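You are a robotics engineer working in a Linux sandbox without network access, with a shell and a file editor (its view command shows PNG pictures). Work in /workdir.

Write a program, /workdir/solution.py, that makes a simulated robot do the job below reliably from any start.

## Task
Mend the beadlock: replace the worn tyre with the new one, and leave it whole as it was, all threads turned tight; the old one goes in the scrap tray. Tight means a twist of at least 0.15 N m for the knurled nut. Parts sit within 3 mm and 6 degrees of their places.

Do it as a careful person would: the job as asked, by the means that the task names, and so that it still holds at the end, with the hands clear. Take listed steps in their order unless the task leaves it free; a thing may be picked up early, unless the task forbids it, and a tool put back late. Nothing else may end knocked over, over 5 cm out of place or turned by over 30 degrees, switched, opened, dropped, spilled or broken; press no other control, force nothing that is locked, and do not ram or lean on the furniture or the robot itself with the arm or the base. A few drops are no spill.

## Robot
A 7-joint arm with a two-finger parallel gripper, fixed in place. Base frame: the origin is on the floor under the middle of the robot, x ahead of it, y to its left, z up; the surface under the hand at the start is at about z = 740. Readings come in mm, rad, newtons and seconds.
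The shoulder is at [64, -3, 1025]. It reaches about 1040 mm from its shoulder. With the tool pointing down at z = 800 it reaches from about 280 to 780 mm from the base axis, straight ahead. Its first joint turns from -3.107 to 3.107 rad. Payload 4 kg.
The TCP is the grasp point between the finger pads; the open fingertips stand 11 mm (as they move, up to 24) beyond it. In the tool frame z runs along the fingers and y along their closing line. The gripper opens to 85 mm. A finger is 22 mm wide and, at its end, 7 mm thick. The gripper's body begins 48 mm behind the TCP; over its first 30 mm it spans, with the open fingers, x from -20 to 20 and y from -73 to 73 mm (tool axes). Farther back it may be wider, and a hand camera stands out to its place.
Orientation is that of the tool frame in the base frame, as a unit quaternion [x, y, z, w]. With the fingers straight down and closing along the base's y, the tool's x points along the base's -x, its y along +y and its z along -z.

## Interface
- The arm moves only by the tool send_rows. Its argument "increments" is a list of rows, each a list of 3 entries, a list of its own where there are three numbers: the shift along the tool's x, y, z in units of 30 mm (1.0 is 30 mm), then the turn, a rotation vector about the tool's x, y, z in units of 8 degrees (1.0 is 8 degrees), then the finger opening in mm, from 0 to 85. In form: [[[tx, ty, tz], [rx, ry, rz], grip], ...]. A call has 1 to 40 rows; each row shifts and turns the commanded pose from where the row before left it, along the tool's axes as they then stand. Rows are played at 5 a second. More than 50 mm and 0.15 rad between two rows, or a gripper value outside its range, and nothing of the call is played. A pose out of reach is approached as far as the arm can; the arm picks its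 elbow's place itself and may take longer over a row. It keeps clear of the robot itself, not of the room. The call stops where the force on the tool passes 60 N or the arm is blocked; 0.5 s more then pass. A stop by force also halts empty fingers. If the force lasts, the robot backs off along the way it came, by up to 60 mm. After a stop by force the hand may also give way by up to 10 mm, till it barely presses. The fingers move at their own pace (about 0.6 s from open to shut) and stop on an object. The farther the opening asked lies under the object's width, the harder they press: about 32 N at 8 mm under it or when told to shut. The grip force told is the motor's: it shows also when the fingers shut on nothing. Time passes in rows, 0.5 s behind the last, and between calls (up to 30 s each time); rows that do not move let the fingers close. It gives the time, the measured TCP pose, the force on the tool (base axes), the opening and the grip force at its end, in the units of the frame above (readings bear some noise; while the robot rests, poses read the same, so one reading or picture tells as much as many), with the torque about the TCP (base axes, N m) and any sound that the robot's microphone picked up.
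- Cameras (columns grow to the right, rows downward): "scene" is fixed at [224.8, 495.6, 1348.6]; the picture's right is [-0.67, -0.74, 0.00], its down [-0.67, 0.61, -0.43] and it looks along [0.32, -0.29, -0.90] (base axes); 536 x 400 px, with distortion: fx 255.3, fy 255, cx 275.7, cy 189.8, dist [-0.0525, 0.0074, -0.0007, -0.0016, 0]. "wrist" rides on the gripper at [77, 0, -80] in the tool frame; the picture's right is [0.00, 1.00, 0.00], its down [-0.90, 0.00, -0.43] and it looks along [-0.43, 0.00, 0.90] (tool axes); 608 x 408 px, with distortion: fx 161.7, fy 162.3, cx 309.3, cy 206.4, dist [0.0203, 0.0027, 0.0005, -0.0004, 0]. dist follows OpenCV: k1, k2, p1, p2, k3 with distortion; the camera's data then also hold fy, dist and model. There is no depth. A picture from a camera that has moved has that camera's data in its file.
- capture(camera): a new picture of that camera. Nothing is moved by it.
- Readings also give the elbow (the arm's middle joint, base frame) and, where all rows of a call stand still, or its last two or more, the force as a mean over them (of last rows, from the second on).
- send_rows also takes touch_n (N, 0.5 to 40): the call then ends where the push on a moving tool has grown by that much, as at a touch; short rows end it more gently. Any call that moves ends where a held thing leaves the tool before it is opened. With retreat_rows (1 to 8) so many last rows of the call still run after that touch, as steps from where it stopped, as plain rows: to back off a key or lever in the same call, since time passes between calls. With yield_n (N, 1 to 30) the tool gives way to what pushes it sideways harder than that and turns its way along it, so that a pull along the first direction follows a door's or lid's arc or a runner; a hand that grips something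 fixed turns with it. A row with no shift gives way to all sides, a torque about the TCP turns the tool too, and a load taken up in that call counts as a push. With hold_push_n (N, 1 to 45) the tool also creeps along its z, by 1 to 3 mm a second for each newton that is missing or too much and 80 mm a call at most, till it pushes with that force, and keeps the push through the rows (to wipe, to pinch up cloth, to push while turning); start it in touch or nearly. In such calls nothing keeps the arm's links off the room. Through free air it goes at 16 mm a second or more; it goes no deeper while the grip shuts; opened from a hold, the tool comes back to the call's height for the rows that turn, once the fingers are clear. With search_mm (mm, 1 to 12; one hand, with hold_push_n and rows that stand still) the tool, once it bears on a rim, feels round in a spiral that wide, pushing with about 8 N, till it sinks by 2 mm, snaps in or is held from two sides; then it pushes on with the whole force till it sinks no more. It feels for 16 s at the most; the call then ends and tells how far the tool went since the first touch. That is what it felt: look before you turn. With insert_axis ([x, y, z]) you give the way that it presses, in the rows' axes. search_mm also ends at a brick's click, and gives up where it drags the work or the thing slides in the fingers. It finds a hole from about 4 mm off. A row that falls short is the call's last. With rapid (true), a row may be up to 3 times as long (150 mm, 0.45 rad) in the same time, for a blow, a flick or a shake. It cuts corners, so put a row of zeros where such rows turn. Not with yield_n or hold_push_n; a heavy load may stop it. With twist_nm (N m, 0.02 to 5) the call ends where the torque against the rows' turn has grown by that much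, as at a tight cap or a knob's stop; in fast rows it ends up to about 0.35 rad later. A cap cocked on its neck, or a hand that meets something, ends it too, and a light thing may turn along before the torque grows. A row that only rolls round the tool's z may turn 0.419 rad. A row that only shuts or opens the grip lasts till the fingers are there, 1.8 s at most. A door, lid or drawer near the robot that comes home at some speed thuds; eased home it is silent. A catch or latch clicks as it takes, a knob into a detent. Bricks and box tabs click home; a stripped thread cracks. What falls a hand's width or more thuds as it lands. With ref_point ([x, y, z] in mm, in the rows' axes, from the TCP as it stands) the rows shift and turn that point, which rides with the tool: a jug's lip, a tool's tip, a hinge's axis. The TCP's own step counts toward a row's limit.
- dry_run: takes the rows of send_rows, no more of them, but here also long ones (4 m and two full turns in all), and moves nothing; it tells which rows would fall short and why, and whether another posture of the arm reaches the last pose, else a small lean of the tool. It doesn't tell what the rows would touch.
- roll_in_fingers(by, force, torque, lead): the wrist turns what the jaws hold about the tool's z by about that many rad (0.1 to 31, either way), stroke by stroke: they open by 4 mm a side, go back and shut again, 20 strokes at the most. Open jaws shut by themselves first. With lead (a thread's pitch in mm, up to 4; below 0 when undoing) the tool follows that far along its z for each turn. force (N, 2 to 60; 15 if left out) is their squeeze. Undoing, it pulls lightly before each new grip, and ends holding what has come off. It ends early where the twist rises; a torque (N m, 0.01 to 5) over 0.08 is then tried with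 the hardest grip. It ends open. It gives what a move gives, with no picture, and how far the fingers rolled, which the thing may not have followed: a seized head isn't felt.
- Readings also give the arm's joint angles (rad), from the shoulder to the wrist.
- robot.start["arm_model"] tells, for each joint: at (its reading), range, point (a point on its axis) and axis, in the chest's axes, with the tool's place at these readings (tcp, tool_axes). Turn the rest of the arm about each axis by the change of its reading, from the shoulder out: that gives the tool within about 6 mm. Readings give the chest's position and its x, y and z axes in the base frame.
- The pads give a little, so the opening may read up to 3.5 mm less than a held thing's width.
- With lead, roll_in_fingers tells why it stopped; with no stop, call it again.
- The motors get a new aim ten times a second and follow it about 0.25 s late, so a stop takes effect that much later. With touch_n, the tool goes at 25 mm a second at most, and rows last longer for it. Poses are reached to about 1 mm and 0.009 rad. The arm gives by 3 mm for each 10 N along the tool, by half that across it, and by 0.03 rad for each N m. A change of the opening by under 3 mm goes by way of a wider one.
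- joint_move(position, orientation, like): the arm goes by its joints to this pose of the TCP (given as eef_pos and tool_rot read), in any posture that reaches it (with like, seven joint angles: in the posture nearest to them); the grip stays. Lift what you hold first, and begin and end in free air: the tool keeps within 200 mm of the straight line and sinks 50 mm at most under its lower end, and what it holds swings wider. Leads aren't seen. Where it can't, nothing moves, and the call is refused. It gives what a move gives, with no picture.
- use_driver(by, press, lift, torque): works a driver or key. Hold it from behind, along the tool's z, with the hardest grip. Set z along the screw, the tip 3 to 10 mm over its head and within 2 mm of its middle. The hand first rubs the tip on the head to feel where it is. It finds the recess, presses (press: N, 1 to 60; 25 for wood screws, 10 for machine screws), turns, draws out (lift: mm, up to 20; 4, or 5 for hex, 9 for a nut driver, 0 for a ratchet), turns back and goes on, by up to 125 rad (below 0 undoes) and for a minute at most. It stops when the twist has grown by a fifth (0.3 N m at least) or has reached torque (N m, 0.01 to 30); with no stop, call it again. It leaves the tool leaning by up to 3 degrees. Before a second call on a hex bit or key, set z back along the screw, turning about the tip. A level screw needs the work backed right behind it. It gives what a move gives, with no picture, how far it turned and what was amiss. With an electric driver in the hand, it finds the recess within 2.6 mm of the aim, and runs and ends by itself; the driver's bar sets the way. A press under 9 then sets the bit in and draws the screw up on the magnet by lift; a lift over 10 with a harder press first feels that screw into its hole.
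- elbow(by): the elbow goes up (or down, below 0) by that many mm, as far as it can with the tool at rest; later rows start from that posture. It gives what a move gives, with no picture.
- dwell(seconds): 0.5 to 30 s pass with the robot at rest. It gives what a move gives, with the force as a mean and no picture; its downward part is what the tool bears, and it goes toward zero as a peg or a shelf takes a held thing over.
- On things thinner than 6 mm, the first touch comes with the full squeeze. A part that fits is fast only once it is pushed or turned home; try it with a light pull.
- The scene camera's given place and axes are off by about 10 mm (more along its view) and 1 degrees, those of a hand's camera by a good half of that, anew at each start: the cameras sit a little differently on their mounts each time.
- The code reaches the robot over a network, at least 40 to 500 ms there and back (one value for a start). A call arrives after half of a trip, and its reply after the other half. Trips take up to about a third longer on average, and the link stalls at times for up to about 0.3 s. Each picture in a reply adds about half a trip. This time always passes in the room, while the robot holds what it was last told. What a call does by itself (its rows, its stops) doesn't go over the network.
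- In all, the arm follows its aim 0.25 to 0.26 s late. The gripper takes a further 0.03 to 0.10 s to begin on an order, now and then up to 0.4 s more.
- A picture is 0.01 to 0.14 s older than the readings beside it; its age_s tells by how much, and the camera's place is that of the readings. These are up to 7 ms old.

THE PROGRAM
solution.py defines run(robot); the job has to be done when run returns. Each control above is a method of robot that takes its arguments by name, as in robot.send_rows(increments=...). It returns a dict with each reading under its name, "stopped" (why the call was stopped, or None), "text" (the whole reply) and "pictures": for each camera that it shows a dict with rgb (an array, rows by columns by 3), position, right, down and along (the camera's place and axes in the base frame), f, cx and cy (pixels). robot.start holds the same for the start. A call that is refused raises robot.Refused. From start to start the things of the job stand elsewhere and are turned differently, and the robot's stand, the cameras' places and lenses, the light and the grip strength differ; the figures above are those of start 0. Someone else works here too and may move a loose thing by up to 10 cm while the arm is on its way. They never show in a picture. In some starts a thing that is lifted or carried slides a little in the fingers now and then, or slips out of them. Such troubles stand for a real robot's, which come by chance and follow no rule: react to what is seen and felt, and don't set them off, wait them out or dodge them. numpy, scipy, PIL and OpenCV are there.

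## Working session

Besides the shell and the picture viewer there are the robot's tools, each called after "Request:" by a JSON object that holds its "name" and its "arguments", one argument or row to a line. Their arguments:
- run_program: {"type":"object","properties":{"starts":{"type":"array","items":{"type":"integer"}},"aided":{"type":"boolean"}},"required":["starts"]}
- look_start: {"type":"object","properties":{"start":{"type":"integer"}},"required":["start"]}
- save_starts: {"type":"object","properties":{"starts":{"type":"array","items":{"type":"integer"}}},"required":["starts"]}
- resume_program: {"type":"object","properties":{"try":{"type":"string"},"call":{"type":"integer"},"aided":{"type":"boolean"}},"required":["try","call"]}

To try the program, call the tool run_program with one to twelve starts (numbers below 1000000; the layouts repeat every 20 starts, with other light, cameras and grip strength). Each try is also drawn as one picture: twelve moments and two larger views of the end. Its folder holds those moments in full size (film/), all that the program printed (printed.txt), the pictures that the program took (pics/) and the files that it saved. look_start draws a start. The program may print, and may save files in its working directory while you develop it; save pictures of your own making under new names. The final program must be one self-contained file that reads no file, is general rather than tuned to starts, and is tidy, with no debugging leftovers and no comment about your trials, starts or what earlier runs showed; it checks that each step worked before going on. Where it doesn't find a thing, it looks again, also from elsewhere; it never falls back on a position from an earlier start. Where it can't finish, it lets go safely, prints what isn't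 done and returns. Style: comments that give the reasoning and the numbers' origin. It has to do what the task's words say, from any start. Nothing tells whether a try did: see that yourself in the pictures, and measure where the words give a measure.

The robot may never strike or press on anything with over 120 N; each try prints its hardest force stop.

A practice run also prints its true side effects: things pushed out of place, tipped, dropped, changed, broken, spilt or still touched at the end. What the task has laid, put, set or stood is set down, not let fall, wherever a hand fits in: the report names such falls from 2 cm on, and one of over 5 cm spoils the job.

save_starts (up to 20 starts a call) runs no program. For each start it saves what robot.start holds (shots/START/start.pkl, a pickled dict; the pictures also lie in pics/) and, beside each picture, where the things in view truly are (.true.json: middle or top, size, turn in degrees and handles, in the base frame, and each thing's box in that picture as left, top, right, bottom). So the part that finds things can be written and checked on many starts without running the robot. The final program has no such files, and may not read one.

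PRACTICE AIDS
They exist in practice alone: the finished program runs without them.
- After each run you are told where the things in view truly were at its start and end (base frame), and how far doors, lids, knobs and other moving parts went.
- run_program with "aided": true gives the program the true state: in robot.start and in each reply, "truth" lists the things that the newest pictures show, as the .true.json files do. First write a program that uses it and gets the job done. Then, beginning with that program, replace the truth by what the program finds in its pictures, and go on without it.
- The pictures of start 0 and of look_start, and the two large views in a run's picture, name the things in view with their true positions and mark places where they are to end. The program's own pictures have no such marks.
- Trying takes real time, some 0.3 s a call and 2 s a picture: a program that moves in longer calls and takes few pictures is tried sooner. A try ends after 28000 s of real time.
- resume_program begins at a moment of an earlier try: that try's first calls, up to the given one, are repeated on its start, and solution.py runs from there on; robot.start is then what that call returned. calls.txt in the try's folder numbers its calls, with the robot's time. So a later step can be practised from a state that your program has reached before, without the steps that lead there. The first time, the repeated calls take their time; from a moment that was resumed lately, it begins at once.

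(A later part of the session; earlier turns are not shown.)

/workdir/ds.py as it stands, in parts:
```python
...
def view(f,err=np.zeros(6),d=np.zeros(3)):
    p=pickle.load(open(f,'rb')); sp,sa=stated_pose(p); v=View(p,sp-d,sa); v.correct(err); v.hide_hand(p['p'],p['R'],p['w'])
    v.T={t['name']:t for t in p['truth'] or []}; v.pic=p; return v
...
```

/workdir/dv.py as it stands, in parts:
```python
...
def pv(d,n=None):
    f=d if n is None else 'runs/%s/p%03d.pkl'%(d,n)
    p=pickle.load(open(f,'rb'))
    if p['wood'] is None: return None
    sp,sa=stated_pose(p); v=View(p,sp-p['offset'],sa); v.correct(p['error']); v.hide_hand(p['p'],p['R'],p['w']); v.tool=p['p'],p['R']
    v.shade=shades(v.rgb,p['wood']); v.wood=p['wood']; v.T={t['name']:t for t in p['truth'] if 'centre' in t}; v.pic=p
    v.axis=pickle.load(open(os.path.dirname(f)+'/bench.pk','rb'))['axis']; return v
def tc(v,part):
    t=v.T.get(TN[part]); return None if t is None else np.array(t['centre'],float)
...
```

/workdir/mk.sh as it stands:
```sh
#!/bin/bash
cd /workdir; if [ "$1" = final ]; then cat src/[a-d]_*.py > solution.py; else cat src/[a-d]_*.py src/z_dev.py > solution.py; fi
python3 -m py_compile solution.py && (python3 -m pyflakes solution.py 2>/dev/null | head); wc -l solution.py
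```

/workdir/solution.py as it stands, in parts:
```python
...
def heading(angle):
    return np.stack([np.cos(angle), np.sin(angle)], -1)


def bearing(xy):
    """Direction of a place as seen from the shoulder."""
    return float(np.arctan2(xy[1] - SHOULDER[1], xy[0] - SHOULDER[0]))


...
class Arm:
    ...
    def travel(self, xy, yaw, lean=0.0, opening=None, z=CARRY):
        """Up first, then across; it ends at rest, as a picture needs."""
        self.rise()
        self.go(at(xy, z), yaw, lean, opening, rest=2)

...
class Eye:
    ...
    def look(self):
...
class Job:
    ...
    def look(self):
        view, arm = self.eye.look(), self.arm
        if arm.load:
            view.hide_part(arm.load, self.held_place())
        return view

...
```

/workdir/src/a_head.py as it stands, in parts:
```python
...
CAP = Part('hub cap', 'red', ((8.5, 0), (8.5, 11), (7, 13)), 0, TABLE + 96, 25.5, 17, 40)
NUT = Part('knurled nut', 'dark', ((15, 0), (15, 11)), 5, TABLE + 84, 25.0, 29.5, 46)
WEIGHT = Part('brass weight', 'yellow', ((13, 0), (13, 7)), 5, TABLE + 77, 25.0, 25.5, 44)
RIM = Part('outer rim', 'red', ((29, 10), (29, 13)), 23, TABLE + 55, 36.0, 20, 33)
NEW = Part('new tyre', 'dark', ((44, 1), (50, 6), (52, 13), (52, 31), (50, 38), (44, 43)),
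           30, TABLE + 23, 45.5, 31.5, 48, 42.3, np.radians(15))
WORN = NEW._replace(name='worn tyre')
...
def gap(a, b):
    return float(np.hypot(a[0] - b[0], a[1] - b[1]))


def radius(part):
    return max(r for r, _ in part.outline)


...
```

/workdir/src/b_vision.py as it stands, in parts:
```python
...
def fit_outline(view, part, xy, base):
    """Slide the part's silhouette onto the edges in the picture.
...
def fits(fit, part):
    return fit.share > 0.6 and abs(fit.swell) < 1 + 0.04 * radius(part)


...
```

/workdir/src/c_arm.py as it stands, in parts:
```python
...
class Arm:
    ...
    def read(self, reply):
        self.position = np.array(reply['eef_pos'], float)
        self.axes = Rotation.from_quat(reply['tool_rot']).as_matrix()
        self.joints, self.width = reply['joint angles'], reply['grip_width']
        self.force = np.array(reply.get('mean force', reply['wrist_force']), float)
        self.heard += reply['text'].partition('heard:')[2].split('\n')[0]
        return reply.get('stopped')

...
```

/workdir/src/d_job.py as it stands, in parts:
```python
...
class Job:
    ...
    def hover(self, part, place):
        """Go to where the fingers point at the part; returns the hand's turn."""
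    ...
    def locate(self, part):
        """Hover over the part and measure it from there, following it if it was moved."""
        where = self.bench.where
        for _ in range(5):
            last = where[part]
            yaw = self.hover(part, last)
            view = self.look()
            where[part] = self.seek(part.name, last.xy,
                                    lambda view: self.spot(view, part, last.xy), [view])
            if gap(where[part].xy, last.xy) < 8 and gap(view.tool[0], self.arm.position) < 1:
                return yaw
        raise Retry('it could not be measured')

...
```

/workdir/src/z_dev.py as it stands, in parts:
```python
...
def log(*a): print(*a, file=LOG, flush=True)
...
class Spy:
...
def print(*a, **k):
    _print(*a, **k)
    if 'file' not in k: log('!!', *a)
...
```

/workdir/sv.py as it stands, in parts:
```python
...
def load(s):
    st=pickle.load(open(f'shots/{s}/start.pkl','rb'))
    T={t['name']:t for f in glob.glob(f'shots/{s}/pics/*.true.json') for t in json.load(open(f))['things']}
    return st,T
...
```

View /workdir/v/t.png

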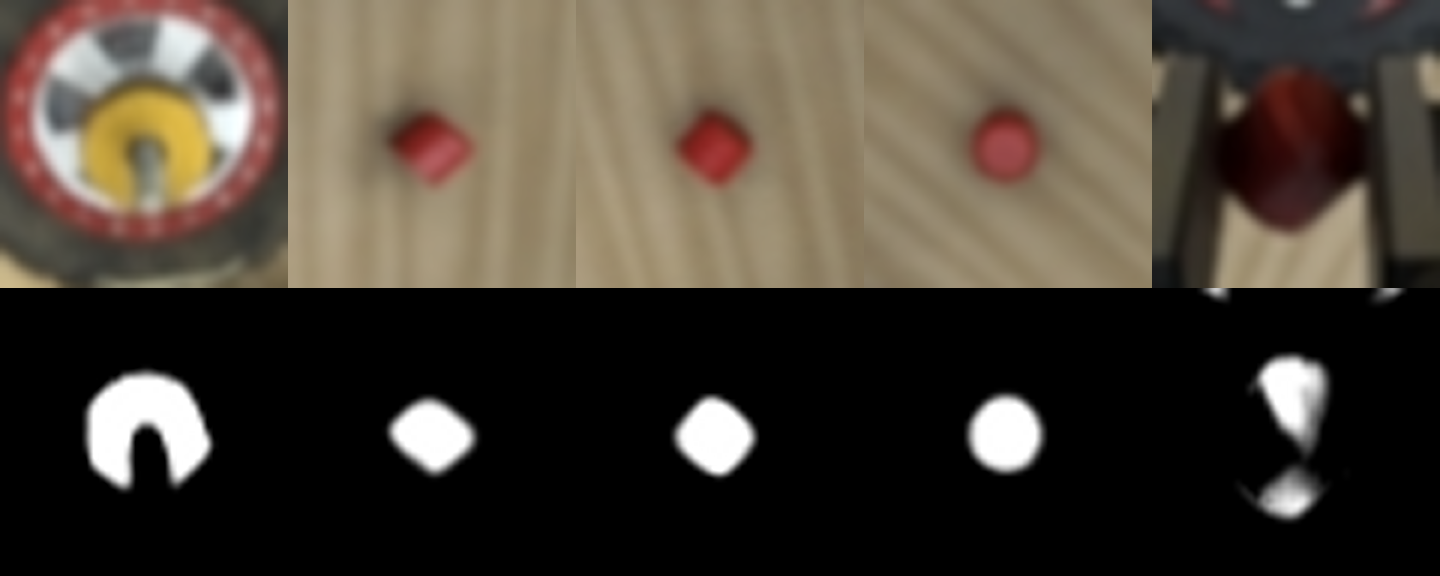

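```bash
cd /workdir; cat > a.py <<'EOF'
from dv import *
res={}
for f in sorted(glob.glob('runs/026*/p*.pkl')):
    v=pv(f)
    if v is None or v.pic['load']: continue
    for part in (CAP,NUT,WEIGHT,RIM,NEW,WORN):
        t=v.T.get(TN[part])
        if not t or t['tilt']>2: continue
        c=tc(v,part); d=c[:2]-v.position[:2]
        if not 50<np.linalg.norm(d)<115: continue
        wheel=gap(c,v.axis)<3
        if wheel and gap(v.tool[0],v.axis)>80: continue
        if wheel:
            order=[CAP,NUT,WEIGHT,RIM,NEW,WORN]
            if any(tc(v,q) is not None and gap(tc(v,q),v.axis)<3 and q.seat>part.seat for q in order): continue
        base=part.seat if wheel else t['foot_top_z'][0]
        fit=fit_outline(v,part,c[:2],base); u=d/np.linalg.norm(d); e=fit.xy-c[:2]
        if fit.share>.3: res.setdefault((part.name,wheel),[]).append([e@u,u[0]*e[1]-u[1]*e[0],fit.share,fit.swell])
for k,r in sorted(res.items()):
    r=np.array(r); print(k,len(r),'mean',r.mean(0),'sd',r.std(0),'minshare %.2f'%r[:,2].min())
v=pv('026_start7',sorted(int(x[-7:-4]) for x in glob.glob('runs/026_start7/p*.pkl'))[25])
for t in v.T.values(): print(t['name'],t.get('size'),t.get('foot_top_z'))
EOF
python3 a.py; grep -A45 ">> scrap" runs/026_start8/log.txt | grep "4r\|6r" | cut -c1-100 | head -8
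```

```text
('brass weight', False) 9 mean [0.68 0.06 1.   0.42] sd [0.6  0.78 0.01 0.12] minshare 0.98
('brass weight', True) 41 mean [-0.05  0.14  0.81 -1.6 ] sd [0.28 0.16 0.02 0.21] minshare 0.78
('hub cap', False) 20 mean [ 0.68  0.23  1.   -0.23] sd [0.13 0.28 0.01 0.09] minshare 0.97
('hub cap', True) 6 mean [1.13 0.36 0.98 0.28] sd [0.19 0.23 0.03 0.15] minshare 0.92
('knurled nut', False) 79 mean [-0.01  0.3   1.   -0.76] sd [0.31 0.18 0.   0.15] minshare 1.00
('knurled nut', True) 9 mean [-0.11  0.08  0.73 -0.82] sd [0.38 0.2  0.09 0.14] minshare 0.58
('outer rim', False) 6 mean [ 0.06  0.23  0.97 -0.04] sd [0.7  0.29 0.06 0.03] minshare 0.83
('outer rim', True) 6 mean [0.19 0.1  1.   0.59] sd [0.33 0.15 0.   0.09] minshare 1.00
('worn tyre', False) 3 mean [ 0.3  -0.18  0.9  -1.68] sd [0.21 0.74 0.01 0.14] minshare 0.88
inner rim [58.0, 56.0, 17.0] [764.0, 781.0]
new tyre [105.0, 103.0, 44.0] [763.0, 807.0]
outer rim [58.0, 56.0, 22.0] [740.0, 762.0]
brass hub weight [26.0, 25.0, 7.0] [740.0, 747.0]
knurled nut [30.0, 30.0, 11.0] [740.0, 751.0]
hub cap [17.0, 17.0, 13.0] [740.0, 753.0]
worn tyre [105.0, 103.0, 44.0] [744.0, 788.0]
scrap tray [150.0, 136.0, 26.0] [740.0, 766.0]
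leaflet [420.0, 193.0, 265.0] [740.0, 1005.0]
green jerry can [35.0, 17.0, 48.0] [740.0, 788.0]
thumb nut [22.0, 22.0, 16.0] [740.0, 756.0]
sand ladder [104.0, 30.0, 5.0] [750.0, 755.0]
88 t352 send 6r g48  -> 370.8 -330.6 905.1 y-2.39 F 0.8 -0.2 -0.2 w47.8 
93 t360 send 4r g0  -> 388.6 -348.7 808.2 y-2.39 F -0.6 -0.2 -0.1 w31.0 
107 t382 send 4r g0  -> 355.3 -518.7 905.3 y-2.87 F -0.3 -0.2 -0.6 w30.9 
121 t403 send 4r g48  -> 466.6 -227.8 827.4 y-2.08 F -0.5 -0.4 -0.1 w48.7 
```

```bash
cd /workdir; python3 - <<'EOF'
p='src/b_vision.py'; s=open(p).read()
s=s.replace("return fit.share > 0.6 and abs(fit.swell) < 1 + 0.04 * radius(part)","return fit.share > 0.5 and abs(fit.swell) < 2 + 0.04 * radius(part)")
open(p,'w').write(s)
p='src/d_job.py'; s=open(p).read()
s=s.replace('''            if gap(where[part].xy, last.xy) < 8 and gap(view.tool[0], self.arm.position) < 1:
                return yaw
''','''            if gap(where[part].xy, last.xy) < 8:
                moved = gap(view.tool[0], self.arm.position) > 1
                return self.hover(part, where[part]) if moved else yaw
''')
open(p,'w').write(s)
EOF
./mk.sh
```

```text
1120 solution.py
```

Request:
{"name": "run_program", "arguments": {
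  "starts": [0,1,3,4,5,6,9,10,11,12,14,15],
  "aided": true
}}

```text
start 0: the program ran to its end; ended at 759 s after 212 calls; force stops 0; side effects: none; picture: runs/027_start0/film.png
truly, at the start (base frame, mm): inner rim middle [330.0, 517.0, 772.0], turned 0.0 degrees; new tyre middle [197.0, 461.0, 762.0], turned 83.0 degrees; outer rim middle [330.0, 517.0, 806.0], turned 0.0 degrees; knurled nut middle [330.0, 517.0, 830.0], turned 0.0 degrees; hub cap middle [330.0, 517.0, 842.0], turned 0.0 degrees; worn tyre middle [330.0, 517.0, 785.0], turned 0.0 degrees; scrap tray top [503.0, 573.0, 744.0], turned 35.0 degrees
truly, at the end (base frame, mm): inner rim middle [331.0, 517.0, 772.0], turned 0.0 degrees; new tyre middle [331.0, 517.0, 785.0], turned 72.0 degrees; outer rim middle [330.0, 517.0, 806.0], turned 1.0 degrees; knurled nut middle [330.0, 517.0, 829.0], turned -40.0 degrees; hub cap middle [330.0, 517.0, 842.0], turned -1.0 degrees; worn tyre middle [505.0, 572.0, 766.0], turned 10.0 degrees; scrap tray top [503.0, 574.0, 744.0], turned 35.0 degrees; scrap tray middle [503.0, 574.0, 753.0], turned 35.0 degrees; leaflet middle [407.0, 851.0, 873.0], turned 10.0 degrees
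The new tyre is on, the wheel is whole and tight, the worn tyre is in the tray.

start 1: the program ran to its end; ended at 539 s after 197 calls; force stops 0; side effects: none; picture: runs/027_start1/film.png
truly, at the start (base frame, mm): inner rim middle [417.0, -430.0, 772.0], turned -90.0 degrees; new tyre middle [455.0, -267.0, 762.0], turned 5.0 degrees; outer rim middle [417.0, -430.0, 806.0], turned -90.0 degrees; knurled nut middle [417.0, -430.0, 830.0], turned -90.0 degrees; hub cap middle [417.0, -430.0, 842.0], turned -90.0 degrees; worn tyre middle [417.0, -430.0, 785.0], turned -90.0 degrees; scrap tray top [474.0, -613.0, 744.0], turned -55.0 degrees
truly, at the end (base frame, mm): inner rim middle [417.0, -430.0, 772.0], turned -88.0 degrees; new tyre middle [417.0, -431.0, 785.0], turned -11.0 degrees; outer rim middle [417.0, -430.0, 806.0], turned -90.0 degrees; brass hub weight middle [373.0, -315.0, 752.0], turned -82.0 degrees; knurled nut middle [298.0, -430.0, 745.0], turned 74.0 degrees; hub cap middle [321.0, -503.0, 746.0], turned -102.0 degrees; worn tyre middle [474.0, -615.0, 766.0], turned -58.0 degrees; scrap tray top [474.0, -612.0, 744.0], turned -55.0 degrees; scrap tray middle [474.0, -612.0, 753.0], turned -55.0 degrees; leaflet middle [705.0, -442.0, 873.0], turned -92.0 degrees; green jerry can middle [467.0, -794.0, 764.0], turned -97.0 degrees; thumb nut middle [397.0, -807.0, 748.0], turned -90.0 degrees; sand ladder middle [333.0, -820.0, 752.0], turned -90.0 degrees; ladder rest middle [302.0, -820.0, 745.0], turned -90.0 degrees; sand ladder middle [271.0, -820.0, 752.0], turned -90.0 degrees; red jerry can middle [460.0, -860.0, 764.0], turned -86.0 degrees
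brass weight: it slipped out of the fingers; trying again
brass weight: it slipped out of the fingers; trying again
Stopped: the brass weight was not found.  Not done: put on the brass weight, put on the knurled nut, put on the hub cap.

start 3: the program ran to its end; ended at 725 s after 212 calls; force stops 0; side effects: none; picture: runs/027_start3/film.png
truly, at the start (base frame, mm): inner rim middle [417.0, -330.0, 772.0], turned -90.0 degrees; new tyre middle [472.0, -186.0, 762.0], turned -95.0 degrees; outer rim middle [417.0, -330.0, 806.0], turned -90.0 degrees; brass hub weight middle [417.0, -330.0, 820.0], turned -90.0 degrees; knurled nut middle [417.0, -330.0, 830.0], turned -90.0 degrees; hub cap middle [417.0, -330.0, 842.0], turned -90.0 degrees; worn tyre middle [417.0, -330.0, 785.0], turned -90.0 degrees; scrap tray top [359.0, -487.0, 744.0], turned -96.0 degrees; red fuse middle [509.0, 179.0, 756.0], turned -90.0 degrees; narrow terminal plug middle [565.0, 183.0, 758.0], turned -90.0 degrees; relay middle [619.0, 187.0, 761.0], turned -90.0 degrees; fuse holder middle [567.0, 217.0, 747.0], turned -90.0 degrees; blue fuse middle [509.0, 255.0, 756.0], turned -90.0 degrees; wide terminal plug middle [565.0, 243.0, 758.0], turned -90.0 degrees; radio module middle [619.0, 245.0, 754.0], turned -90.0 degrees
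truly, at the end (base frame, mm): inner rim middle [417.0, -330.0, 772.0], turned -95.0 degrees; new tyre middle [417.0, -329.0, 785.0], turned -119.0 degrees; outer rim middle [417.0, -330.0, 806.0], turned -91.0 degrees; knurled nut middle [417.0, -330.0, 829.0], turned -26.0 degrees; hub cap middle [417.0, -330.0, 842.0], turned -90.0 degrees; worn tyre middle [357.0, -488.0, 766.0], turned -103.0 degrees; scrap tray top [358.0, -487.0, 744.0], turned -96.0 degrees; scrap tray middle [358.0, -487.0, 753.0], turned -96.0 degrees; leaflet middle [745.0, -390.0, 873.0], turned -100.0 degrees; green jerry can middle [467.0, -694.0, 764.0], turned -97.0 degrees
The new tyre is on, the wheel is whole and tight, the worn tyre is in the tray.

start 4: the program ran to its end; ended at 730 s after 220 calls; force stops 0; side effects: none; picture: runs/027_start4/film.png
truly, at the start (base frame, mm): new tyre middle [180.0, 515.0, 762.0], turned 168.0 degrees; outer rim middle [330.0, 467.0, 806.0], turned 0.0 degrees; knurled nut middle [330.0, 467.0, 830.0], turned 0.0 degrees; hub cap middle [330.0, 467.0, 842.0], turned 0.0 degrees; worn tyre middle [330.0, 467.0, 785.0], turned 0.0 degrees; scrap tray top [486.0, 518.0, 744.0], turned 9.0 degrees; red fuse middle [-179.0, 559.0, 756.0], turned 0.0 degrees; narrow terminal plug middle [-183.0, 615.0, 758.0], turned 0.0 degrees
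truly, at the end (base frame, mm): inner rim middle [330.0, 467.0, 772.0], turned 1.0 degrees; new tyre middle [331.0, 467.0, 785.0], turned 151.0 degrees; outer rim middle [331.0, 467.0, 806.0], turned 1.0 degrees; knurled nut middle [330.0, 467.0, 829.0], turned 78.0 degrees; hub cap middle [330.0, 467.0, 842.0], turned 0.0 degrees; worn tyre middle [489.0, 518.0, 766.0], turned -14.0 degrees; scrap tray top [486.0, 517.0, 744.0], turned 9.0 degrees; scrap tray middle [486.0, 517.0, 753.0], turned 9.0 degrees; leaflet middle [385.0, 761.0, 873.0], turned 7.0 degrees; green jerry can middle [694.0, 517.0, 764.0], turned -7.0 degrees; thumb nut middle [707.0, 447.0, 748.0], turned 0.0 degrees; sand ladder middle [720.0, 383.0, 752.0], turned 0.0 degrees
new tyre: it slipped out of the fingers; trying again
The new tyre is on, the wheel is whole and tight, the worn tyre is in the tray.

start 5: the program ran to its end; ended at 773 s after 212 calls; force stops 0; side effects: none; picture: runs/027_start5/film.png
truly, at the start (base frame, mm): new tyre middle [278.0, 477.0, 762.0], turned 26.0 degrees; outer rim middle [430.0, 517.0, 806.0], turned 0.0 degrees; brass hub weight middle [430.0, 517.0, 820.0], turned 0.0 degrees; knurled nut middle [430.0, 517.0, 830.0], turned 0.0 degrees; hub cap middle [430.0, 517.0, 842.0], turned 0.0 degrees; worn tyre middle [430.0, 517.0, 785.0], turned 0.0 degrees; scrap tray top [594.0, 423.0, 744.0], turned 5.0 degrees
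truly, at the end (base frame, mm): inner rim middle [430.0, 517.0, 772.0], turned 1.0 degrees; new tyre middle [430.0, 517.0, 785.0], turned 17.0 degrees; outer rim middle [430.0, 517.0, 806.0], turned 1.0 degrees; knurled nut middle [430.0, 517.0, 829.0], turned -130.0 degrees; hub cap middle [430.0, 517.0, 842.0], turned -1.0 degrees; worn tyre middle [596.0, 422.0, 766.0], turned -12.0 degrees; scrap tray top [594.0, 423.0, 744.0], turned 5.0 degrees; scrap tray middle [594.0, 423.0, 753.0], turned 5.0 degrees; leaflet middle [475.0, 791.0, 873.0], turned -3.0 degrees
The new tyre is on, the wheel is whole and tight, the worn tyre is in the tray.

start 6: the program ran to its end; ended at 702 s after 211 calls; force stops 0; side effects: none; picture: runs/027_start6/film.png
truly, at the start (base frame, mm): inner rim middle [330.0, 467.0, 772.0], turned 0.0 degrees; new tyre middle [201.0, 462.0, 762.0], turned 179.0 degrees; outer rim middle [330.0, 467.0, 806.0], turned 0.0 degrees; knurled nut middle [330.0, 467.0, 830.0], turned 0.0 degrees; hub cap middle [330.0, 467.0, 842.0], turned 0.0 degrees; worn tyre middle [330.0, 467.0, 785.0], turned 0.0 degrees; scrap tray top [526.0, 480.0, 744.0], turned 14.0 degrees; leaflet middle [391.0, 701.0, 873.0], turned -6.0 degrees
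truly, at the end (base frame, mm): inner rim middle [330.0, 467.0, 772.0], turned -4.0 degrees; new tyre middle [330.0, 467.0, 785.0], turned 167.0 degrees; outer rim middle [330.0, 467.0, 806.0], turned 3.0 degrees; knurled nut middle [330.0, 467.0, 829.0], turned 83.0 degrees; hub cap middle [330.0, 467.0, 842.0], turned -1.0 degrees; worn tyre middle [528.0, 480.0, 766.0], turned -9.0 degrees; scrap tray top [525.0, 480.0, 744.0], turned 14.0 degrees; leaflet middle [391.0, 701.0, 873.0], turned -6.0 degrees; scrap tray middle [525.0, 480.0, 753.0], turned 14.0 degrees; green jerry can middle [694.0, 517.0, 764.0], turned -7.0 degrees; thumb nut middle [707.0, 447.0, 748.0], turned 0.0 degrees; sand ladder middle [720.0, 383.0, 752.0], turned 0.0 degrees
The new tyre is on, the wheel is whole and tight, the worn tyre is in the tray.

start 9: the program ran to its end; ended at 752 s after 223 calls; force stops 0; side effects: none; picture: runs/027_start9/film.png
truly, at the start (base frame, mm): inner rim middle [230.0, 517.0, 772.0], turned 0.0 degrees; new tyre middle [80.0, 573.0, 762.0], turned 134.0 degrees; outer rim middle [230.0, 517.0, 806.0], turned 0.0 degrees; knurled nut middle [230.0, 517.0, 830.0], turned 0.0 degrees; hub cap middle [230.0, 517.0, 842.0], turned 0.0 degrees; worn tyre middle [230.0, 517.0, 785.0], turned 0.0 degrees; scrap tray top [392.0, 576.0, 744.0], turned 15.0 degrees; scrap tray middle [392.0, 576.0, 753.0], turned 15.0 degrees
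truly, at the end (base frame, mm): inner rim middle [230.0, 517.0, 772.0], turned -3.0 degrees; new tyre middle [230.0, 517.0, 785.0], turned 119.0 degrees; outer rim middle [230.0, 517.0, 806.0], turned 1.0 degrees; knurled nut middle [230.0, 517.0, 829.0], turned 61.0 degrees; hub cap middle [230.0, 517.0, 842.0], turned 3.0 degrees; worn tyre middle [394.0, 573.0, 766.0], turned -18.0 degrees; scrap tray top [392.0, 576.0, 744.0], turned 15.0 degrees; scrap tray middle [392.0, 576.0, 753.0], turned 15.0 degrees; leaflet middle [357.0, 844.0, 873.0], turned 17.0 degrees; green jerry can middle [594.0, 567.0, 764.0], turned -7.0 degrees; thumb nut middle [607.0, 497.0, 748.0], turned 0.0 degrees
outer rim: it slipped out of the fingers; trying again
The new tyre is on, the wheel is whole and tight, the worn tyre is in the tray.

start 10: the program ran to its end; ended at 786 s after 212 calls; force stops 0; side effects: none; picture: runs/027_start10/film.png
truly, at the start (base frame, mm): inner rim middle [330.0, 517.0, 772.0], turned 0.0 degrees; new tyre middle [180.0, 583.0, 762.0], turned 13.0 degrees; outer rim middle [330.0, 517.0, 806.0], turned 0.0 degrees; brass hub weight middle [330.0, 517.0, 820.0], turned 0.0 degrees; knurled nut middle [330.0, 517.0, 830.0], turned 0.0 degrees; hub cap middle [330.0, 517.0, 842.0], turned 0.0 degrees; worn tyre middle [330.0, 517.0, 785.0], turned 0.0 degrees; scrap tray top [480.0, 500.0, 744.0], turned -6.0 degrees; scrap tray middle [480.0, 500.0, 753.0], turned -6.0 degrees; sand ladder middle [720.0, 371.0, 752.0], turned 0.0 degrees; ladder rest middle [720.0, 402.0, 745.0], turned 0.0 degrees; sand ladder middle [720.0, 433.0, 752.0], turned 0.0 degrees
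truly, at the end (base frame, mm): inner rim middle [331.0, 517.0, 772.0], turned 0.0 degrees; new tyre middle [330.0, 517.0, 785.0], turned -3.0 degrees; outer rim middle [330.0, 517.0, 806.0], turned 1.0 degrees; knurled nut middle [330.0, 517.0, 829.0], turned 51.0 degrees; hub cap middle [330.0, 517.0, 842.0], turned -1.0 degrees; worn tyre middle [484.0, 500.0, 766.0], turned -27.0 degrees; scrap tray top [480.0, 501.0, 744.0], turned -6.0 degrees; scrap tray middle [480.0, 501.0, 753.0], turned -6.0 degrees; leaflet middle [404.0, 865.0, 873.0], turned -18.0 degrees; sand ladder middle [720.0, 433.0, 752.0], turned 0.0 degrees
The new tyre is on, the wheel is whole and tight, the worn tyre is in the tray.

start 11: the program ran to its end; ended at 747 s after 221 calls; force stops 0; side effects: none; picture: runs/027_start11/film.png
truly, at the start (base frame, mm): inner rim middle [330.0, 517.0, 772.0], turned 0.0 degrees; new tyre middle [178.0, 573.0, 762.0], turned -173.0 degrees; outer rim middle [330.0, 517.0, 806.0], turned 0.0 degrees; knurled nut middle [330.0, 517.0, 830.0], turned 0.0 degrees; hub cap middle [330.0, 517.0, 842.0], turned 0.0 degrees; worn tyre middle [330.0, 517.0, 785.0], turned 0.0 degrees; scrap tray top [517.0, 454.0, 744.0], turned 13.0 degrees; scrap tray middle [517.0, 454.0, 753.0], turned 13.0 degrees
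truly, at the end (base frame, mm): inner rim middle [330.0, 517.0, 772.0], turned 0.0 degrees; new tyre middle [330.0, 517.0, 785.0], turned 173.0 degrees; outer rim middle [330.0, 517.0, 806.0], turned 1.0 degrees; knurled nut middle [330.0, 517.0, 829.0], turned 54.0 degrees; hub cap middle [330.0, 517.0, 842.0], turned -2.0 degrees; worn tyre middle [518.0, 452.0, 766.0], turned -13.0 degrees; scrap tray top [517.0, 454.0, 744.0], turned 13.0 degrees; scrap tray middle [517.0, 454.0, 753.0], turned 13.0 degrees; leaflet middle [400.0, 860.0, 873.0], turned 8.0 degrees; sand ladder middle [720.0, 433.0, 752.0], turned 0.0 degrees
brass weight: the jaws closed to 0 mm; trying again
The new tyre is on, the wheel is whole and tight, the worn tyre is in the tray.

start 12: the program ran to its end; ended at 740 s after 225 calls; force stops 0; side effects: none; picture: runs/027_start12/film.png
truly, at the start (base frame, mm): new tyre middle [179.0, 470.0, 762.0], turned 147.0 degrees; outer rim middle [330.0, 467.0, 806.0], turned 0.0 degrees; brass hub weight middle [330.0, 467.0, 820.0], turned 0.0 degrees; knurled nut middle [330.0, 467.0, 830.0], turned 0.0 degrees; hub cap middle [330.0, 467.0, 842.0], turned 0.0 degrees; worn tyre middle [330.0, 467.0, 785.0], turned 0.0 degrees; scrap tray top [529.0, 434.0, 744.0], turned 23.0 degrees; scrap tray middle [529.0, 434.0, 753.0], turned 23.0 degrees
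truly, at the end (base frame, mm): inner rim middle [330.0, 467.0, 772.0], turned 3.0 degrees; new tyre middle [330.0, 467.0, 785.0], turned 118.0 degrees; outer rim middle [330.0, 467.0, 806.0], turned -2.0 degrees; knurled nut middle [330.0, 467.0, 829.0], turned 59.0 degrees; hub cap middle [330.0, 467.0, 842.0], turned 0.0 degrees; worn tyre middle [531.0, 433.0, 766.0], turned 2.0 degrees; scrap tray top [529.0, 434.0, 744.0], turned 23.0 degrees; leaflet middle [430.0, 708.0, 873.0], turned -13.0 degrees; scrap tray middle [529.0, 434.0, 753.0], turned 23.0 degrees; green jerry can middle [694.0, 517.0, 764.0], turned -7.0 degrees
outer rim: the jaws closed to 0 mm; trying again
The new tyre is on, the wheel is whole and tight, the worn tyre is in the tray.

start 14: the program ran to its end; ended at 759 s after 233 calls; force stops 0; side effects: none; picture: runs/027_start14/film.png
truly, at the start (base frame, mm): inner rim middle [417.0, -380.0, 772.0], turned -90.0 degrees; new tyre middle [385.0, -233.0, 762.0], turned -115.0 degrees; outer rim middle [417.0, -380.0, 806.0], turned -90.0 degrees; knurled nut middle [417.0, -380.0, 830.0], turned -90.0 degrees; hub cap middle [417.0, -380.0, 842.0], turned -90.0 degrees; worn tyre middle [417.0, -380.0, 785.0], turned -90.0 degrees; scrap tray top [457.0, -574.0, 744.0], turned -73.0 degrees; scrap tray middle [457.0, -574.0, 753.0], turned -73.0 degrees
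truly, at the end (base frame, mm): inner rim middle [417.0, -380.0, 772.0], turned -90.0 degrees; new tyre middle [417.0, -380.0, 785.0], turned -125.0 degrees; outer rim middle [417.0, -380.0, 806.0], turned -87.0 degrees; knurled nut middle [417.0, -380.0, 829.0], turned -33.0 degrees; hub cap middle [417.0, -380.0, 842.0], turned -88.0 degrees; worn tyre middle [456.0, -576.0, 766.0], turned -79.0 degrees; scrap tray top [457.0, -573.0, 744.0], turned -73.0 degrees; scrap tray middle [457.0, -573.0, 753.0], turned -73.0 degrees; leaflet middle [695.0, -498.0, 873.0], turned -88.0 degrees; green jerry can middle [467.0, -744.0, 764.0], turned -97.0 degrees; thumb nut middle [397.0, -757.0, 748.0], turned -90.0 degrees; sand ladder middle [333.0, -770.0, 752.0], turned -90.0 degrees
outer rim: the jaws closed to 0 mm; trying again
The new tyre is on, the wheel is whole and tight, the worn tyre is in the tray.

start 15: the program ran to its end; ended at 768 s after 224 calls; force stops 0; side effects: none; picture: runs/027_start15/film.png
truly, at the start (base frame, mm): new tyre middle [159.0, 645.0, 762.0], turned -12.0 degrees; outer rim middle [230.0, 517.0, 806.0], turned 0.0 degrees; knurled nut middle [230.0, 517.0, 830.0], turned 0.0 degrees; hub cap middle [230.0, 517.0, 842.0], turned 0.0 degrees; worn tyre middle [230.0, 517.0, 785.0], turned 0.0 degrees; scrap tray top [379.0, 512.0, 744.0], turned -3.0 degrees
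truly, at the end (base frame, mm): inner rim middle [230.0, 517.0, 772.0], turned -4.0 degrees; new tyre middle [231.0, 517.0, 785.0], turned -18.0 degrees; outer rim middle [230.0, 517.0, 806.0], turned 0.0 degrees; knurled nut middle [230.0, 517.0, 829.0], turned -119.0 degrees; hub cap middle [230.0, 517.0, 842.0], turned 1.0 degrees; worn tyre middle [381.0, 510.0, 766.0], turned -37.0 degrees; scrap tray top [380.0, 512.0, 744.0], turned -3.0 degrees; scrap tray middle [380.0, 512.0, 753.0], turned -3.0 degrees; leaflet middle [272.0, 853.0, 873.0], turned -6.0 degrees; sand ladder middle [620.0, 433.0, 752.0], turned 0.0 degrees
new tyre: the jaws closed to 0 mm; trying again
The new tyre is on, the wheel is whole and tight, the worn tyre is in the tray.
```

```bash
cd /workdir; cat > st.py <<'EOF'
import sys,glob,re
for d in sorted(glob.glob('runs/%s*'%sys.argv[1]),key=lambda x:int(x.split('start')[1])):
    T=open(d+'/log.txt').read(); L=T.split('\n')
    sd=[l.split()[-1] if not l.split()[-1].startswith('(') or ';' in l.split()[-1] else l.split()[-2] for l in L if 'set_down' in l]
    print(d[5:],'search',T.count('search_mm'),'snap',T.count('snap'),'None',T.count('= None'),'rolls',T.count(' roll '),'crack',T.count('crack'),'thud',T.count('thud'),'high',' '.join('%.0f'%float(x) for x in sd))
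EOF
python3 st.py 027; for s in 1 4 9; do grep -B2 -A7 "slipped" runs/027_start$s/log.txt | grep "left the tool\|thud\|PIC\|w0\.[01]" | sed 's/worn\[.*//' | cut -c1-190; done; grep -h HELD runs/027*/log.txt | awk '{t=$0; sub(/.*tilt /,"",t); split(t,a," "); z=$0; sub(/.*dz /,"",z); split(z,b," "); if (a[1]>5 || b[1]>3 || b[1]<-2.5) print}' | cut -c1-90
```

```text
027_start0 search 1 snap 1 None 0 rolls 7 crack 0 thud 0 high 0 1 0 0 0 0 -0 -0 -0 7
027_start1 search 1 snap 0 None 12 rolls 3 crack 0 thud 1 high -0 1 -0 0 0 11 0
027_start3 search 1 snap 1 None 1 rolls 6 crack 0 thud 0 high -0 1 -0 -0 0 7 -0 0 -0 1
027_start4 search 0 snap 1 None 1 rolls 7 crack 0 thud 0 high 0 1 0 0 2 -1 -0 -0 -0 1
027_start5 search 0 snap 1 None 0 rolls 7 crack 0 thud 0 high -0 1 0 0 -0 -0 0 -0 -0 1
027_start6 search 1 snap 1 None 0 rolls 6 crack 0 thud 0 high 0 1 0 -0 1 9 -0 -0 -0 1
027_start9 search 1 snap 1 None 1 rolls 7 crack 0 thud 0 high -2 2 -0 0 1 11 0 0 -0 1
027_start10 search 1 snap 1 None 1 rolls 7 crack 0 thud 0 high -0 1 -0 -0 0 -0 -0 0 -0 7
027_start11 search 0 snap 1 None 1 rolls 7 crack 0 thud 0 high 0 2 0 0 1 -0 0 0 -0 0
027_start12 search 1 snap 1 None 0 rolls 7 crack 0 thud 0 high 0 1 -0 -0 2 10 0 0 -0 1
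027_start14 search 3 snap 1 None 5 rolls 7 crack 0 thud 0 high 0 1 -0 0 2 11 23 0 -0 6
027_start15 search 0 snap 1 None 0 rolls 7 crack 0 thud 0 high 0 2 -0 -0 -0 0 0 0 -0 1
64 PIC inn[417,-430,772] y-90 t0 new[455,-267,762] y5 t0 rim[417,-430,806] y-90 t0 wgt[417,-430,820] y-90 t0 nut[298,-430,745] y74 t0 cap[321,-503,746] y-102 t0 
172 t478 send 4r g0  -> 361.0 -325.5 908.2 y2.75 F 0.2 -1.2 -0.2 w0.1 heard: thud / stopped in row 4: the held thing left the tool
176 PIC inn[417,-430,772] y-88 t0 new[417,-431,785] y-11 t0 rim[417,-430,806] y-90 t0 wgt[373,-315,752] y-82 t90 nut[298,-430,745] y74 t0 cap[321,-503,746] y-102 t0 
125 t388 send 6r g0 touch_n=15 -> 170.0 474.6 811.0 y-0.22 F -0.3 0.0 0.3 w0.0 
129 PIC inn[330,467,772] y1 t0 new[176,511,762] y168 t0 rim[250,328,751] y0 t0 nut[222,411,745] y-156 t0 cap[329,347,746] y-21 t0 
146 t434 send 4r g0  -> 152.2 374.5 904.5 y-0.22 F -0.4 0.0 -0.2 w0.0 stopped in row 4: the held thing left the tool
150 PIC inn[230,517,772] y-3 t0 new[230,517,785] y119 t0 rim[152,386,751] y6 t0 wgt[293,412,743] y-11 t0 nut[121,461,745] y-176 t0 cap[230,395,746] y-33 t0 
     HELD new tyre true [0.6 0.3] dz 3.2 tilt 4 seen [-4.4 -3.3] 0.00 0.00
     HELD knurled nut true [-0.3  0.2] dz -2.9 tilt 0 seen [ 0.8 -0.1] 0.72 -1.32
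     HELD worn tyre true [ 0.7 -0.6] dz 4.7 tilt 9 seen [-2.6 -3.8] 0.60 -0.01
     HELD new tyre true [-0.3 -1.5] dz 6.3 tilt 10 seen [-5.6 -4.8] 0.57 3.23
     HELD worn tyre true [ 0.3 -1.1] dz 3.8 tilt 8 seen [-2.7 -3.4] 0.73 -0.15
     HELD new tyre true [-1.6 -1.9] dz 4.7 tilt 8 seen [-5.9 -4.7] 0.63 2.69
     HELD worn tyre true [ 0.3 -0.7] dz 7.3 tilt 14 seen [-4.2 -4.4] 0.60 0.91
     HELD worn tyre true [ 0.6 -0.6] dz 3.3 tilt 6 seen [-5.  -4.9] 0.64 1.76
     HELD new tyre true [-0.2 -1.4] dz 3.6 tilt 6 seen [-4.7 -3.7] 0.53 2.72
     HELD new tyre true [-0.8 -0.5] dz 3.7 tilt 4 seen [-4.2 -4. ] 0.50 2.97
```

```bash
cd /workdir; for s in 1 3 6 9 12 14; do grep -A40 ">> put_on new" runs/027_start$s/log.txt | grep -m1 -B3 -A1 "search_mm" | grep -v "set_down" | grep "HELD\|touch_n\|search" | cut -c1-250; done; grep -A60 ">> put_on outer" runs/027_start14/log.txt | grep "HELD\|touch_n\|search\|!!\|find_\|level" | head -16| cut -c1-200
```

```text
139 t420 send 16r g0 touch_n=5 -> 390.3 -399.1 819.1 y-2.45 F 0.2 0.5 -1.1 w30.0 
140 t421 send 10r g0 touch_n=5.0 -> 390.1 -398.8 818.0 y-2.45 F 0.2 0.2 -0.7 w30.0 stopped in row 3: TOUCH
141 t428 send 3r g0 hold_push_n=6 search_mm=5 -> 389.7 -398.2 807.2 y-2.44 F -2.5 3.0 3.4 w30.0 the tool went since the first touch: [-0.7, 0.3, -10.5] / stopped in row 3: it sank and bears again, or is held from two sides
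131 t404 send 16r g0 touch_n=5 -> 385.3 -302.8 820.6 y-2.32 F -0.4 -1.0 -0.4 w31.1 
132 t406 send 10r g0 touch_n=5.0 -> 384.8 -301.6 815.6 y-2.32 F -0.2 0.1 -0.6 w31.1 stopped in row 5: TOUCH
133 t416 send 3r g0 hold_push_n=6 search_mm=5 -> 384.7 -297.4 806.7 y-2.28 F -2.4 2.0 3.8 w29.4 the tool went since the first touch: [-0.6, 4.9, -4.8] / stopped in row 3: it sank and bears again, or is held from two sides
130 t395 send 16r g0 touch_n=5 -> 308.9 429.1 820.8 y-0.51 F -0.6 -0.8 -0.2 w30.3 
131 t397 send 10r g0 touch_n=5.0 -> 308.6 428.6 817.9 y-0.51 F -0.8 -0.3 -0.9 w30.3 stopped in row 4: TOUCH
132 t403 send 3r g0 hold_push_n=6 search_mm=5 -> 308.7 428.4 808.5 y-0.51 F -1.8 -3.6 3.3 w30.3 the tool went since the first touch: [-0.2, -0.3, -9.5] / stopped in row 3: it sank and bears again, or is held from two sides
130 t406 send 16r g0 touch_n=5 -> 216.8 477.4 821.0 y-0.31 F 0.8 0.0 -0.7 w30.8 
131 t408 send 10r g0 touch_n=5.0 -> 216.7 476.6 819.3 y-0.31 F 0.1 0.4 -1.1 w30.8 stopped in row 4: TOUCH
132 t413 send 3r g0 hold_push_n=6 search_mm=5 -> 217.5 476.0 807.9 y-0.31 F -1.4 -3.1 3.0 w30.8 the tool went since the first touch: [0.8, -1.0, -11.5] / stopped in row 3: it sank and bears again, or is held from two sides
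133 t399 send 16r g0 touch_n=5 -> 310.1 429.9 821.3 y-0.51 F -0.1 -0.1 -0.6 w29.6 
134 t401 send 10r g0 touch_n=5.0 -> 309.6 429.5 819.5 y-0.51 F -0.3 -0.2 0.7 w29.2 stopped in row 3: TOUCH
135 t410 send 3r g0 hold_push_n=6 search_mm=5 -> 307.1 424.6 806.8 y-0.53 F -1.5 -2.7 3.6 w29.2 the tool went since the first touch: [-2.7, -4.9, -12.7] / stopped in row 3: it sank and bears again, or is held from two sides
130 t392 send 16r g0 touch_n=5 -> 389.3 -347.6 820.8 y-2.39 F -1.1 0.4 0.1 w29.4 
131 t393 send 10r g0 touch_n=5.0 -> 389.0 -347.3 820.5 y-2.38 F -0.4 1.0 -0.1 w29.4 stopped in row 3: TOUCH
132 t404 send 3r g0 hold_push_n=6 search_mm=5 -> 383.5 -343.5 807.7 y-2.39 F -1.7 2.2 4.0 w28.9 the tool went since the first touch: [-5.6, 4.1, -13.2] / stopped in row 3: it sank and bears again, or is held from two sides
     find_part outer rim [ 265.1 -459.8] 160 = (265.1,-459.7;740.0) 
150 t431 send 9r g33 touch_n=7 -> 264.2 -458.1 775.5 y-2.73 F 0.9 0.3 0.0 w32.8 
!! outer rim: the jaws closed to 0 mm; trying again
     find_part outer rim [ 265.1 -459.7] 160 = None 
     find_part outer rim [ 265.1 -459.7] 160 = (241.9,-528.5;740.0) 
     find_part outer rim [ 241.9 -528.5] 160 = (241.1,-528.8;740.0) 
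162 t447 send 9r g33 touch_n=7 -> 240.9 -528.1 775.8 y-2.81 F 0.4 -0.1 0.2 w32.7 
164 t450 send 6r g0 touch_n=15 -> 241.7 -528.3 801.7 y-2.81 F 0.1 -0.2 -0.3 w20.9 
     HELD outer rim true [-0.4 -0.1] dz 0.6 tilt 0 seen [-0.7 -0.3] 0.80 -0.56
169 t459 send 32r g0 touch_n=5.0 -> 417.8 -379.6 854.7 y-2.48 F -0.4 -0.6 0.3 w20.9 stopped in row 18: TOUCH
170 t469 send 3r g0 hold_push_n=6 search_mm=5 -> 417.0 -379.9 831.5 y-2.47 F -2.0 0.4 3.8 w20.9 the tool went since the first touch: [-1.0, 0.0, 0.1] / stopped in row 3: it sank and bears again, or is
     level_on_spindle outer rim [ 417.1 -379.8] = 795.44 
     find_part brass weight [ 301.1 -307.8] 160 = (301.1,-307.2;740.0) 
180 t481 send 9r g44 touch_n=7 -> 300.0 -308.6 764.0 y3.12 F -0.3 0.1 -0.8 w43.8 
182 t485 send 6r g0 touch_n=15 -> 301.6 -308.1 790.9 y3.12 F -0.4 -0.6 -0.1 w24.7 
     HELD brass weight true [-0.3  0.2] dz 0.4 tilt 1 seen [-0.6 -0.2] 0.62 -0.55
```

```bash
cd /workdir; for d in runs/027_start*; do echo -n "${d#runs/027_start}: "; grep -A60 ">> scrap" $d/log.txt | grep " 6r g0 \| 7r g0 \| 8r g0 " | grep -v touch | head -2 | awk '{printf "%s (%s %s) ",$9,$12,$13}'; grep -A80 ">> scrap" $d/log.txt | grep -m1 HELD | awk '{print "tilt",$(NF-7),$(NF-6),$(NF-5)}'; done; grep -A24 ">> scrap" runs/027_start9/log.txt | grep send | cut -c1-90
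```

```text
0: 830.7 (-0.1 -0.1) 831.0 (-0.2 -0.2) tilt tilt 2 seen
1: 830.7 (0.1 0.1) 831.2 (-0.1 -0.1) tilt 2.2 tilt 2
10: 829.4 (-0.2 -0.1) 829.9 (-0.0 0.1) tilt 1.2 tilt 1
11: 830.6 (-0.1 0.1) 831.0 (0.1 -0.0) tilt 2.3 tilt 4
12: 830.5 (0.1 0.1) 831.0 (-0.1 -0.4) tilt 4.7 tilt 9
14: 831.3 (0.2 0.0) 831.3 (-0.4 0.1) tilt 3.8 tilt 8
15: 830.2 (0.1 0.1) 829.9 (0.4 -0.4) tilt 1.5 tilt 1
3: 830.5 (0.3 0.1) 830.4 (0.1 0.0) tilt 2.4 tilt 2
4: 831.4 (-0.3 0.0) 831.0 (0.2 0.1) tilt 7.3 tilt 14
5: 830.4 (-0.2 -0.1) 830.5 (0.0 0.1) tilt 1.3 tilt 1
6: 830.9 (-0.3 0.1) 830.7 (0.1 0.1) tilt 3.3 tilt 6
9: 829.8 (-0.1 -0.2) 831.0 (-0.2 0.0) tilt 2.0 tilt 4
88 t340 send 6r g48  -> 211.0 450.6 905.7 y-0.31 F 0.5 0.3 0.3 w48.2 
90 t342 send 3r g48  -> 214.6 462.4 851.2 y-0.31 F 0.1 0.3 -0.4 w48.2 
91 t344 send 10r g48 touch_n=7 -> 216.9 472.2 807.9 y-0.31 F 0.5 0.5 -0.6 w48.2 
92 t346 send 2r g38  -> 218.0 475.8 808.7 y-0.31 F 1.2 -0.1 0.7 w38.2 
93 t347 send 4r g0  -> 217.8 475.4 808.4 y-0.31 F -0.4 -0.9 0.0 w31.7 
94 t349 send 3r g0  -> 215.3 476.5 809.9 y-0.32 F 2.5 -1.0 -2.0 w31.1 
95 t350 send 3r g0  -> 218.8 475.7 813.4 y-0.31 F -2.7 0.6 -2.1 w31.1 
96 t351 send 3r g0  -> 216.6 476.7 815.3 y-0.32 F 0.6 -2.5 -0.3 w31.1 
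97 t353 send 3r g0  -> 218.5 475.9 816.8 y-0.31 F -2.5 -2.0 -1.5 w31.1 
98 t354 send 3r g0  -> 214.3 478.0 821.3 y-0.31 F -0.7 0.4 -1.0 w31.1 
99 t355 send 3r g0  -> 220.4 475.8 822.3 y-0.31 F 0.0 0.3 -1.4 w31.1 
100 t358 send 7r g0  -> 212.5 478.3 829.8 y-0.31 F -0.1 -0.2 -1.0 w31.1 
101 t360 send 7r g0  -> 221.9 475.3 831.0 y-0.31 F -0.2 0.0 -1.0 w31.1 
102 t361 send 2r g0  -> 218.0 476.5 831.3 y-0.31 F -0.5 -1.1 -1.1 w31.1 
103 t364 send 13r g0 touch_n=15 -> 217.0 477.2 893.8 y-0.31 F 1.3 0.0 -1.6 w31.1 
104 t365 send 1r g0  -> 216.7 477.6 904.7 y-0.31 F -0.4 0.5 -1.0 w31.1 
105 t367 send 7r g0  -> 327.6 563.2 907.0 y-0.59 F 0.2 0.1 -0.7 w31.1 
```

```bash
cd /workdir; python3 - <<'EOF'
import pickle
p=pickle.load(open('runs/026_start2/p207.pkl','rb'))
print([t for t in p['truth'] if t['name'] in('hub cap','outer rim')])
EOF
cat src/[a-d]_*.py src/z_dev.py > solution.py; cat >> solution.py <<'EOF'
def run(robot):
    robot=Spy(robot); job=Job(robot); arm=job.arm; p=pickle.load(open('/workdir/runs/026_start2/p207.pkl','rb'))
    job.eye.error,job.eye.offset,job.eye.wood=p['error'],p['offset'],p['wood']
    c=np.array([184,417.]); az=bearing(c)
    for yaw in (33,33-90,33+90,33+180):
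        yaw=np.radians(yaw); arm.travel(c+10*heading(yaw),yaw,opening=85,z=800); job.eye.look()
EOF
grep -n "open(" src/z_dev.py | wc -l
```

```text
[{'name': 'outer rim', 'centre': [230.0, 567.0, 806.0], 'size': [58.0, 56.0, 22.0], 'yaw': 0.0, 'tilt': 0, 'foot_top_z': [795.0, 817.0]}, {'name': 'hub cap', 'centre': [184.0, 417.0, 748.0], 'size': [17.0, 17.0, 13.0], 'yaw': 33.0, 'tilt': 85, 'foot_top_z': [737.0, 760.0]}]
3
```

Request:
{"name": "resume_program", "arguments": {
  "try": "runs/026_start2",
  "call": 204,
  "aided": true
}}

```text
start 2: the program ran to its end; ended at 742 s after 12 calls; force stops 0; side effects: none; picture: runs/028_start2/film.png
truly, at the start (base frame, mm): new tyre middle [136.0, 694.0, 762.0], turned -175.0 degrees; outer rim middle [230.0, 567.0, 806.0], turned 0.0 degrees; knurled nut middle [230.0, 567.0, 830.0], turned 0.0 degrees; hub cap middle [230.0, 567.0, 842.0], turned 0.0 degrees; worn tyre middle [230.0, 567.0, 785.0], turned 0.0 degrees; scrap tray top [398.0, 659.0, 744.0], turned 34.0 degrees
truly, at the end (base frame, mm): inner rim middle [230.0, 567.0, 772.0], turned -4.0 degrees; new tyre middle [230.0, 568.0, 785.0], turned 176.0 degrees; outer rim middle [230.0, 567.0, 806.0], turned 0.0 degrees; brass hub weight middle [231.0, 566.0, 820.0], turned -1.0 degrees; knurled nut middle [230.0, 567.0, 829.0], turned 59.0 degrees; hub cap middle [184.0, 417.0, 748.0], turned 33.0 degrees; worn tyre middle [400.0, 660.0, 766.0], turned 1.0 degrees; scrap tray top [398.0, 659.0, 744.0], turned 34.0 degrees; scrap tray middle [398.0, 659.0, 753.0], turned 34.0 degrees; sand ladder middle [620.0, 421.0, 752.0], turned 0.0 degrees; ladder rest middle [620.0, 452.0, 745.0], turned 0.0 degrees
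```

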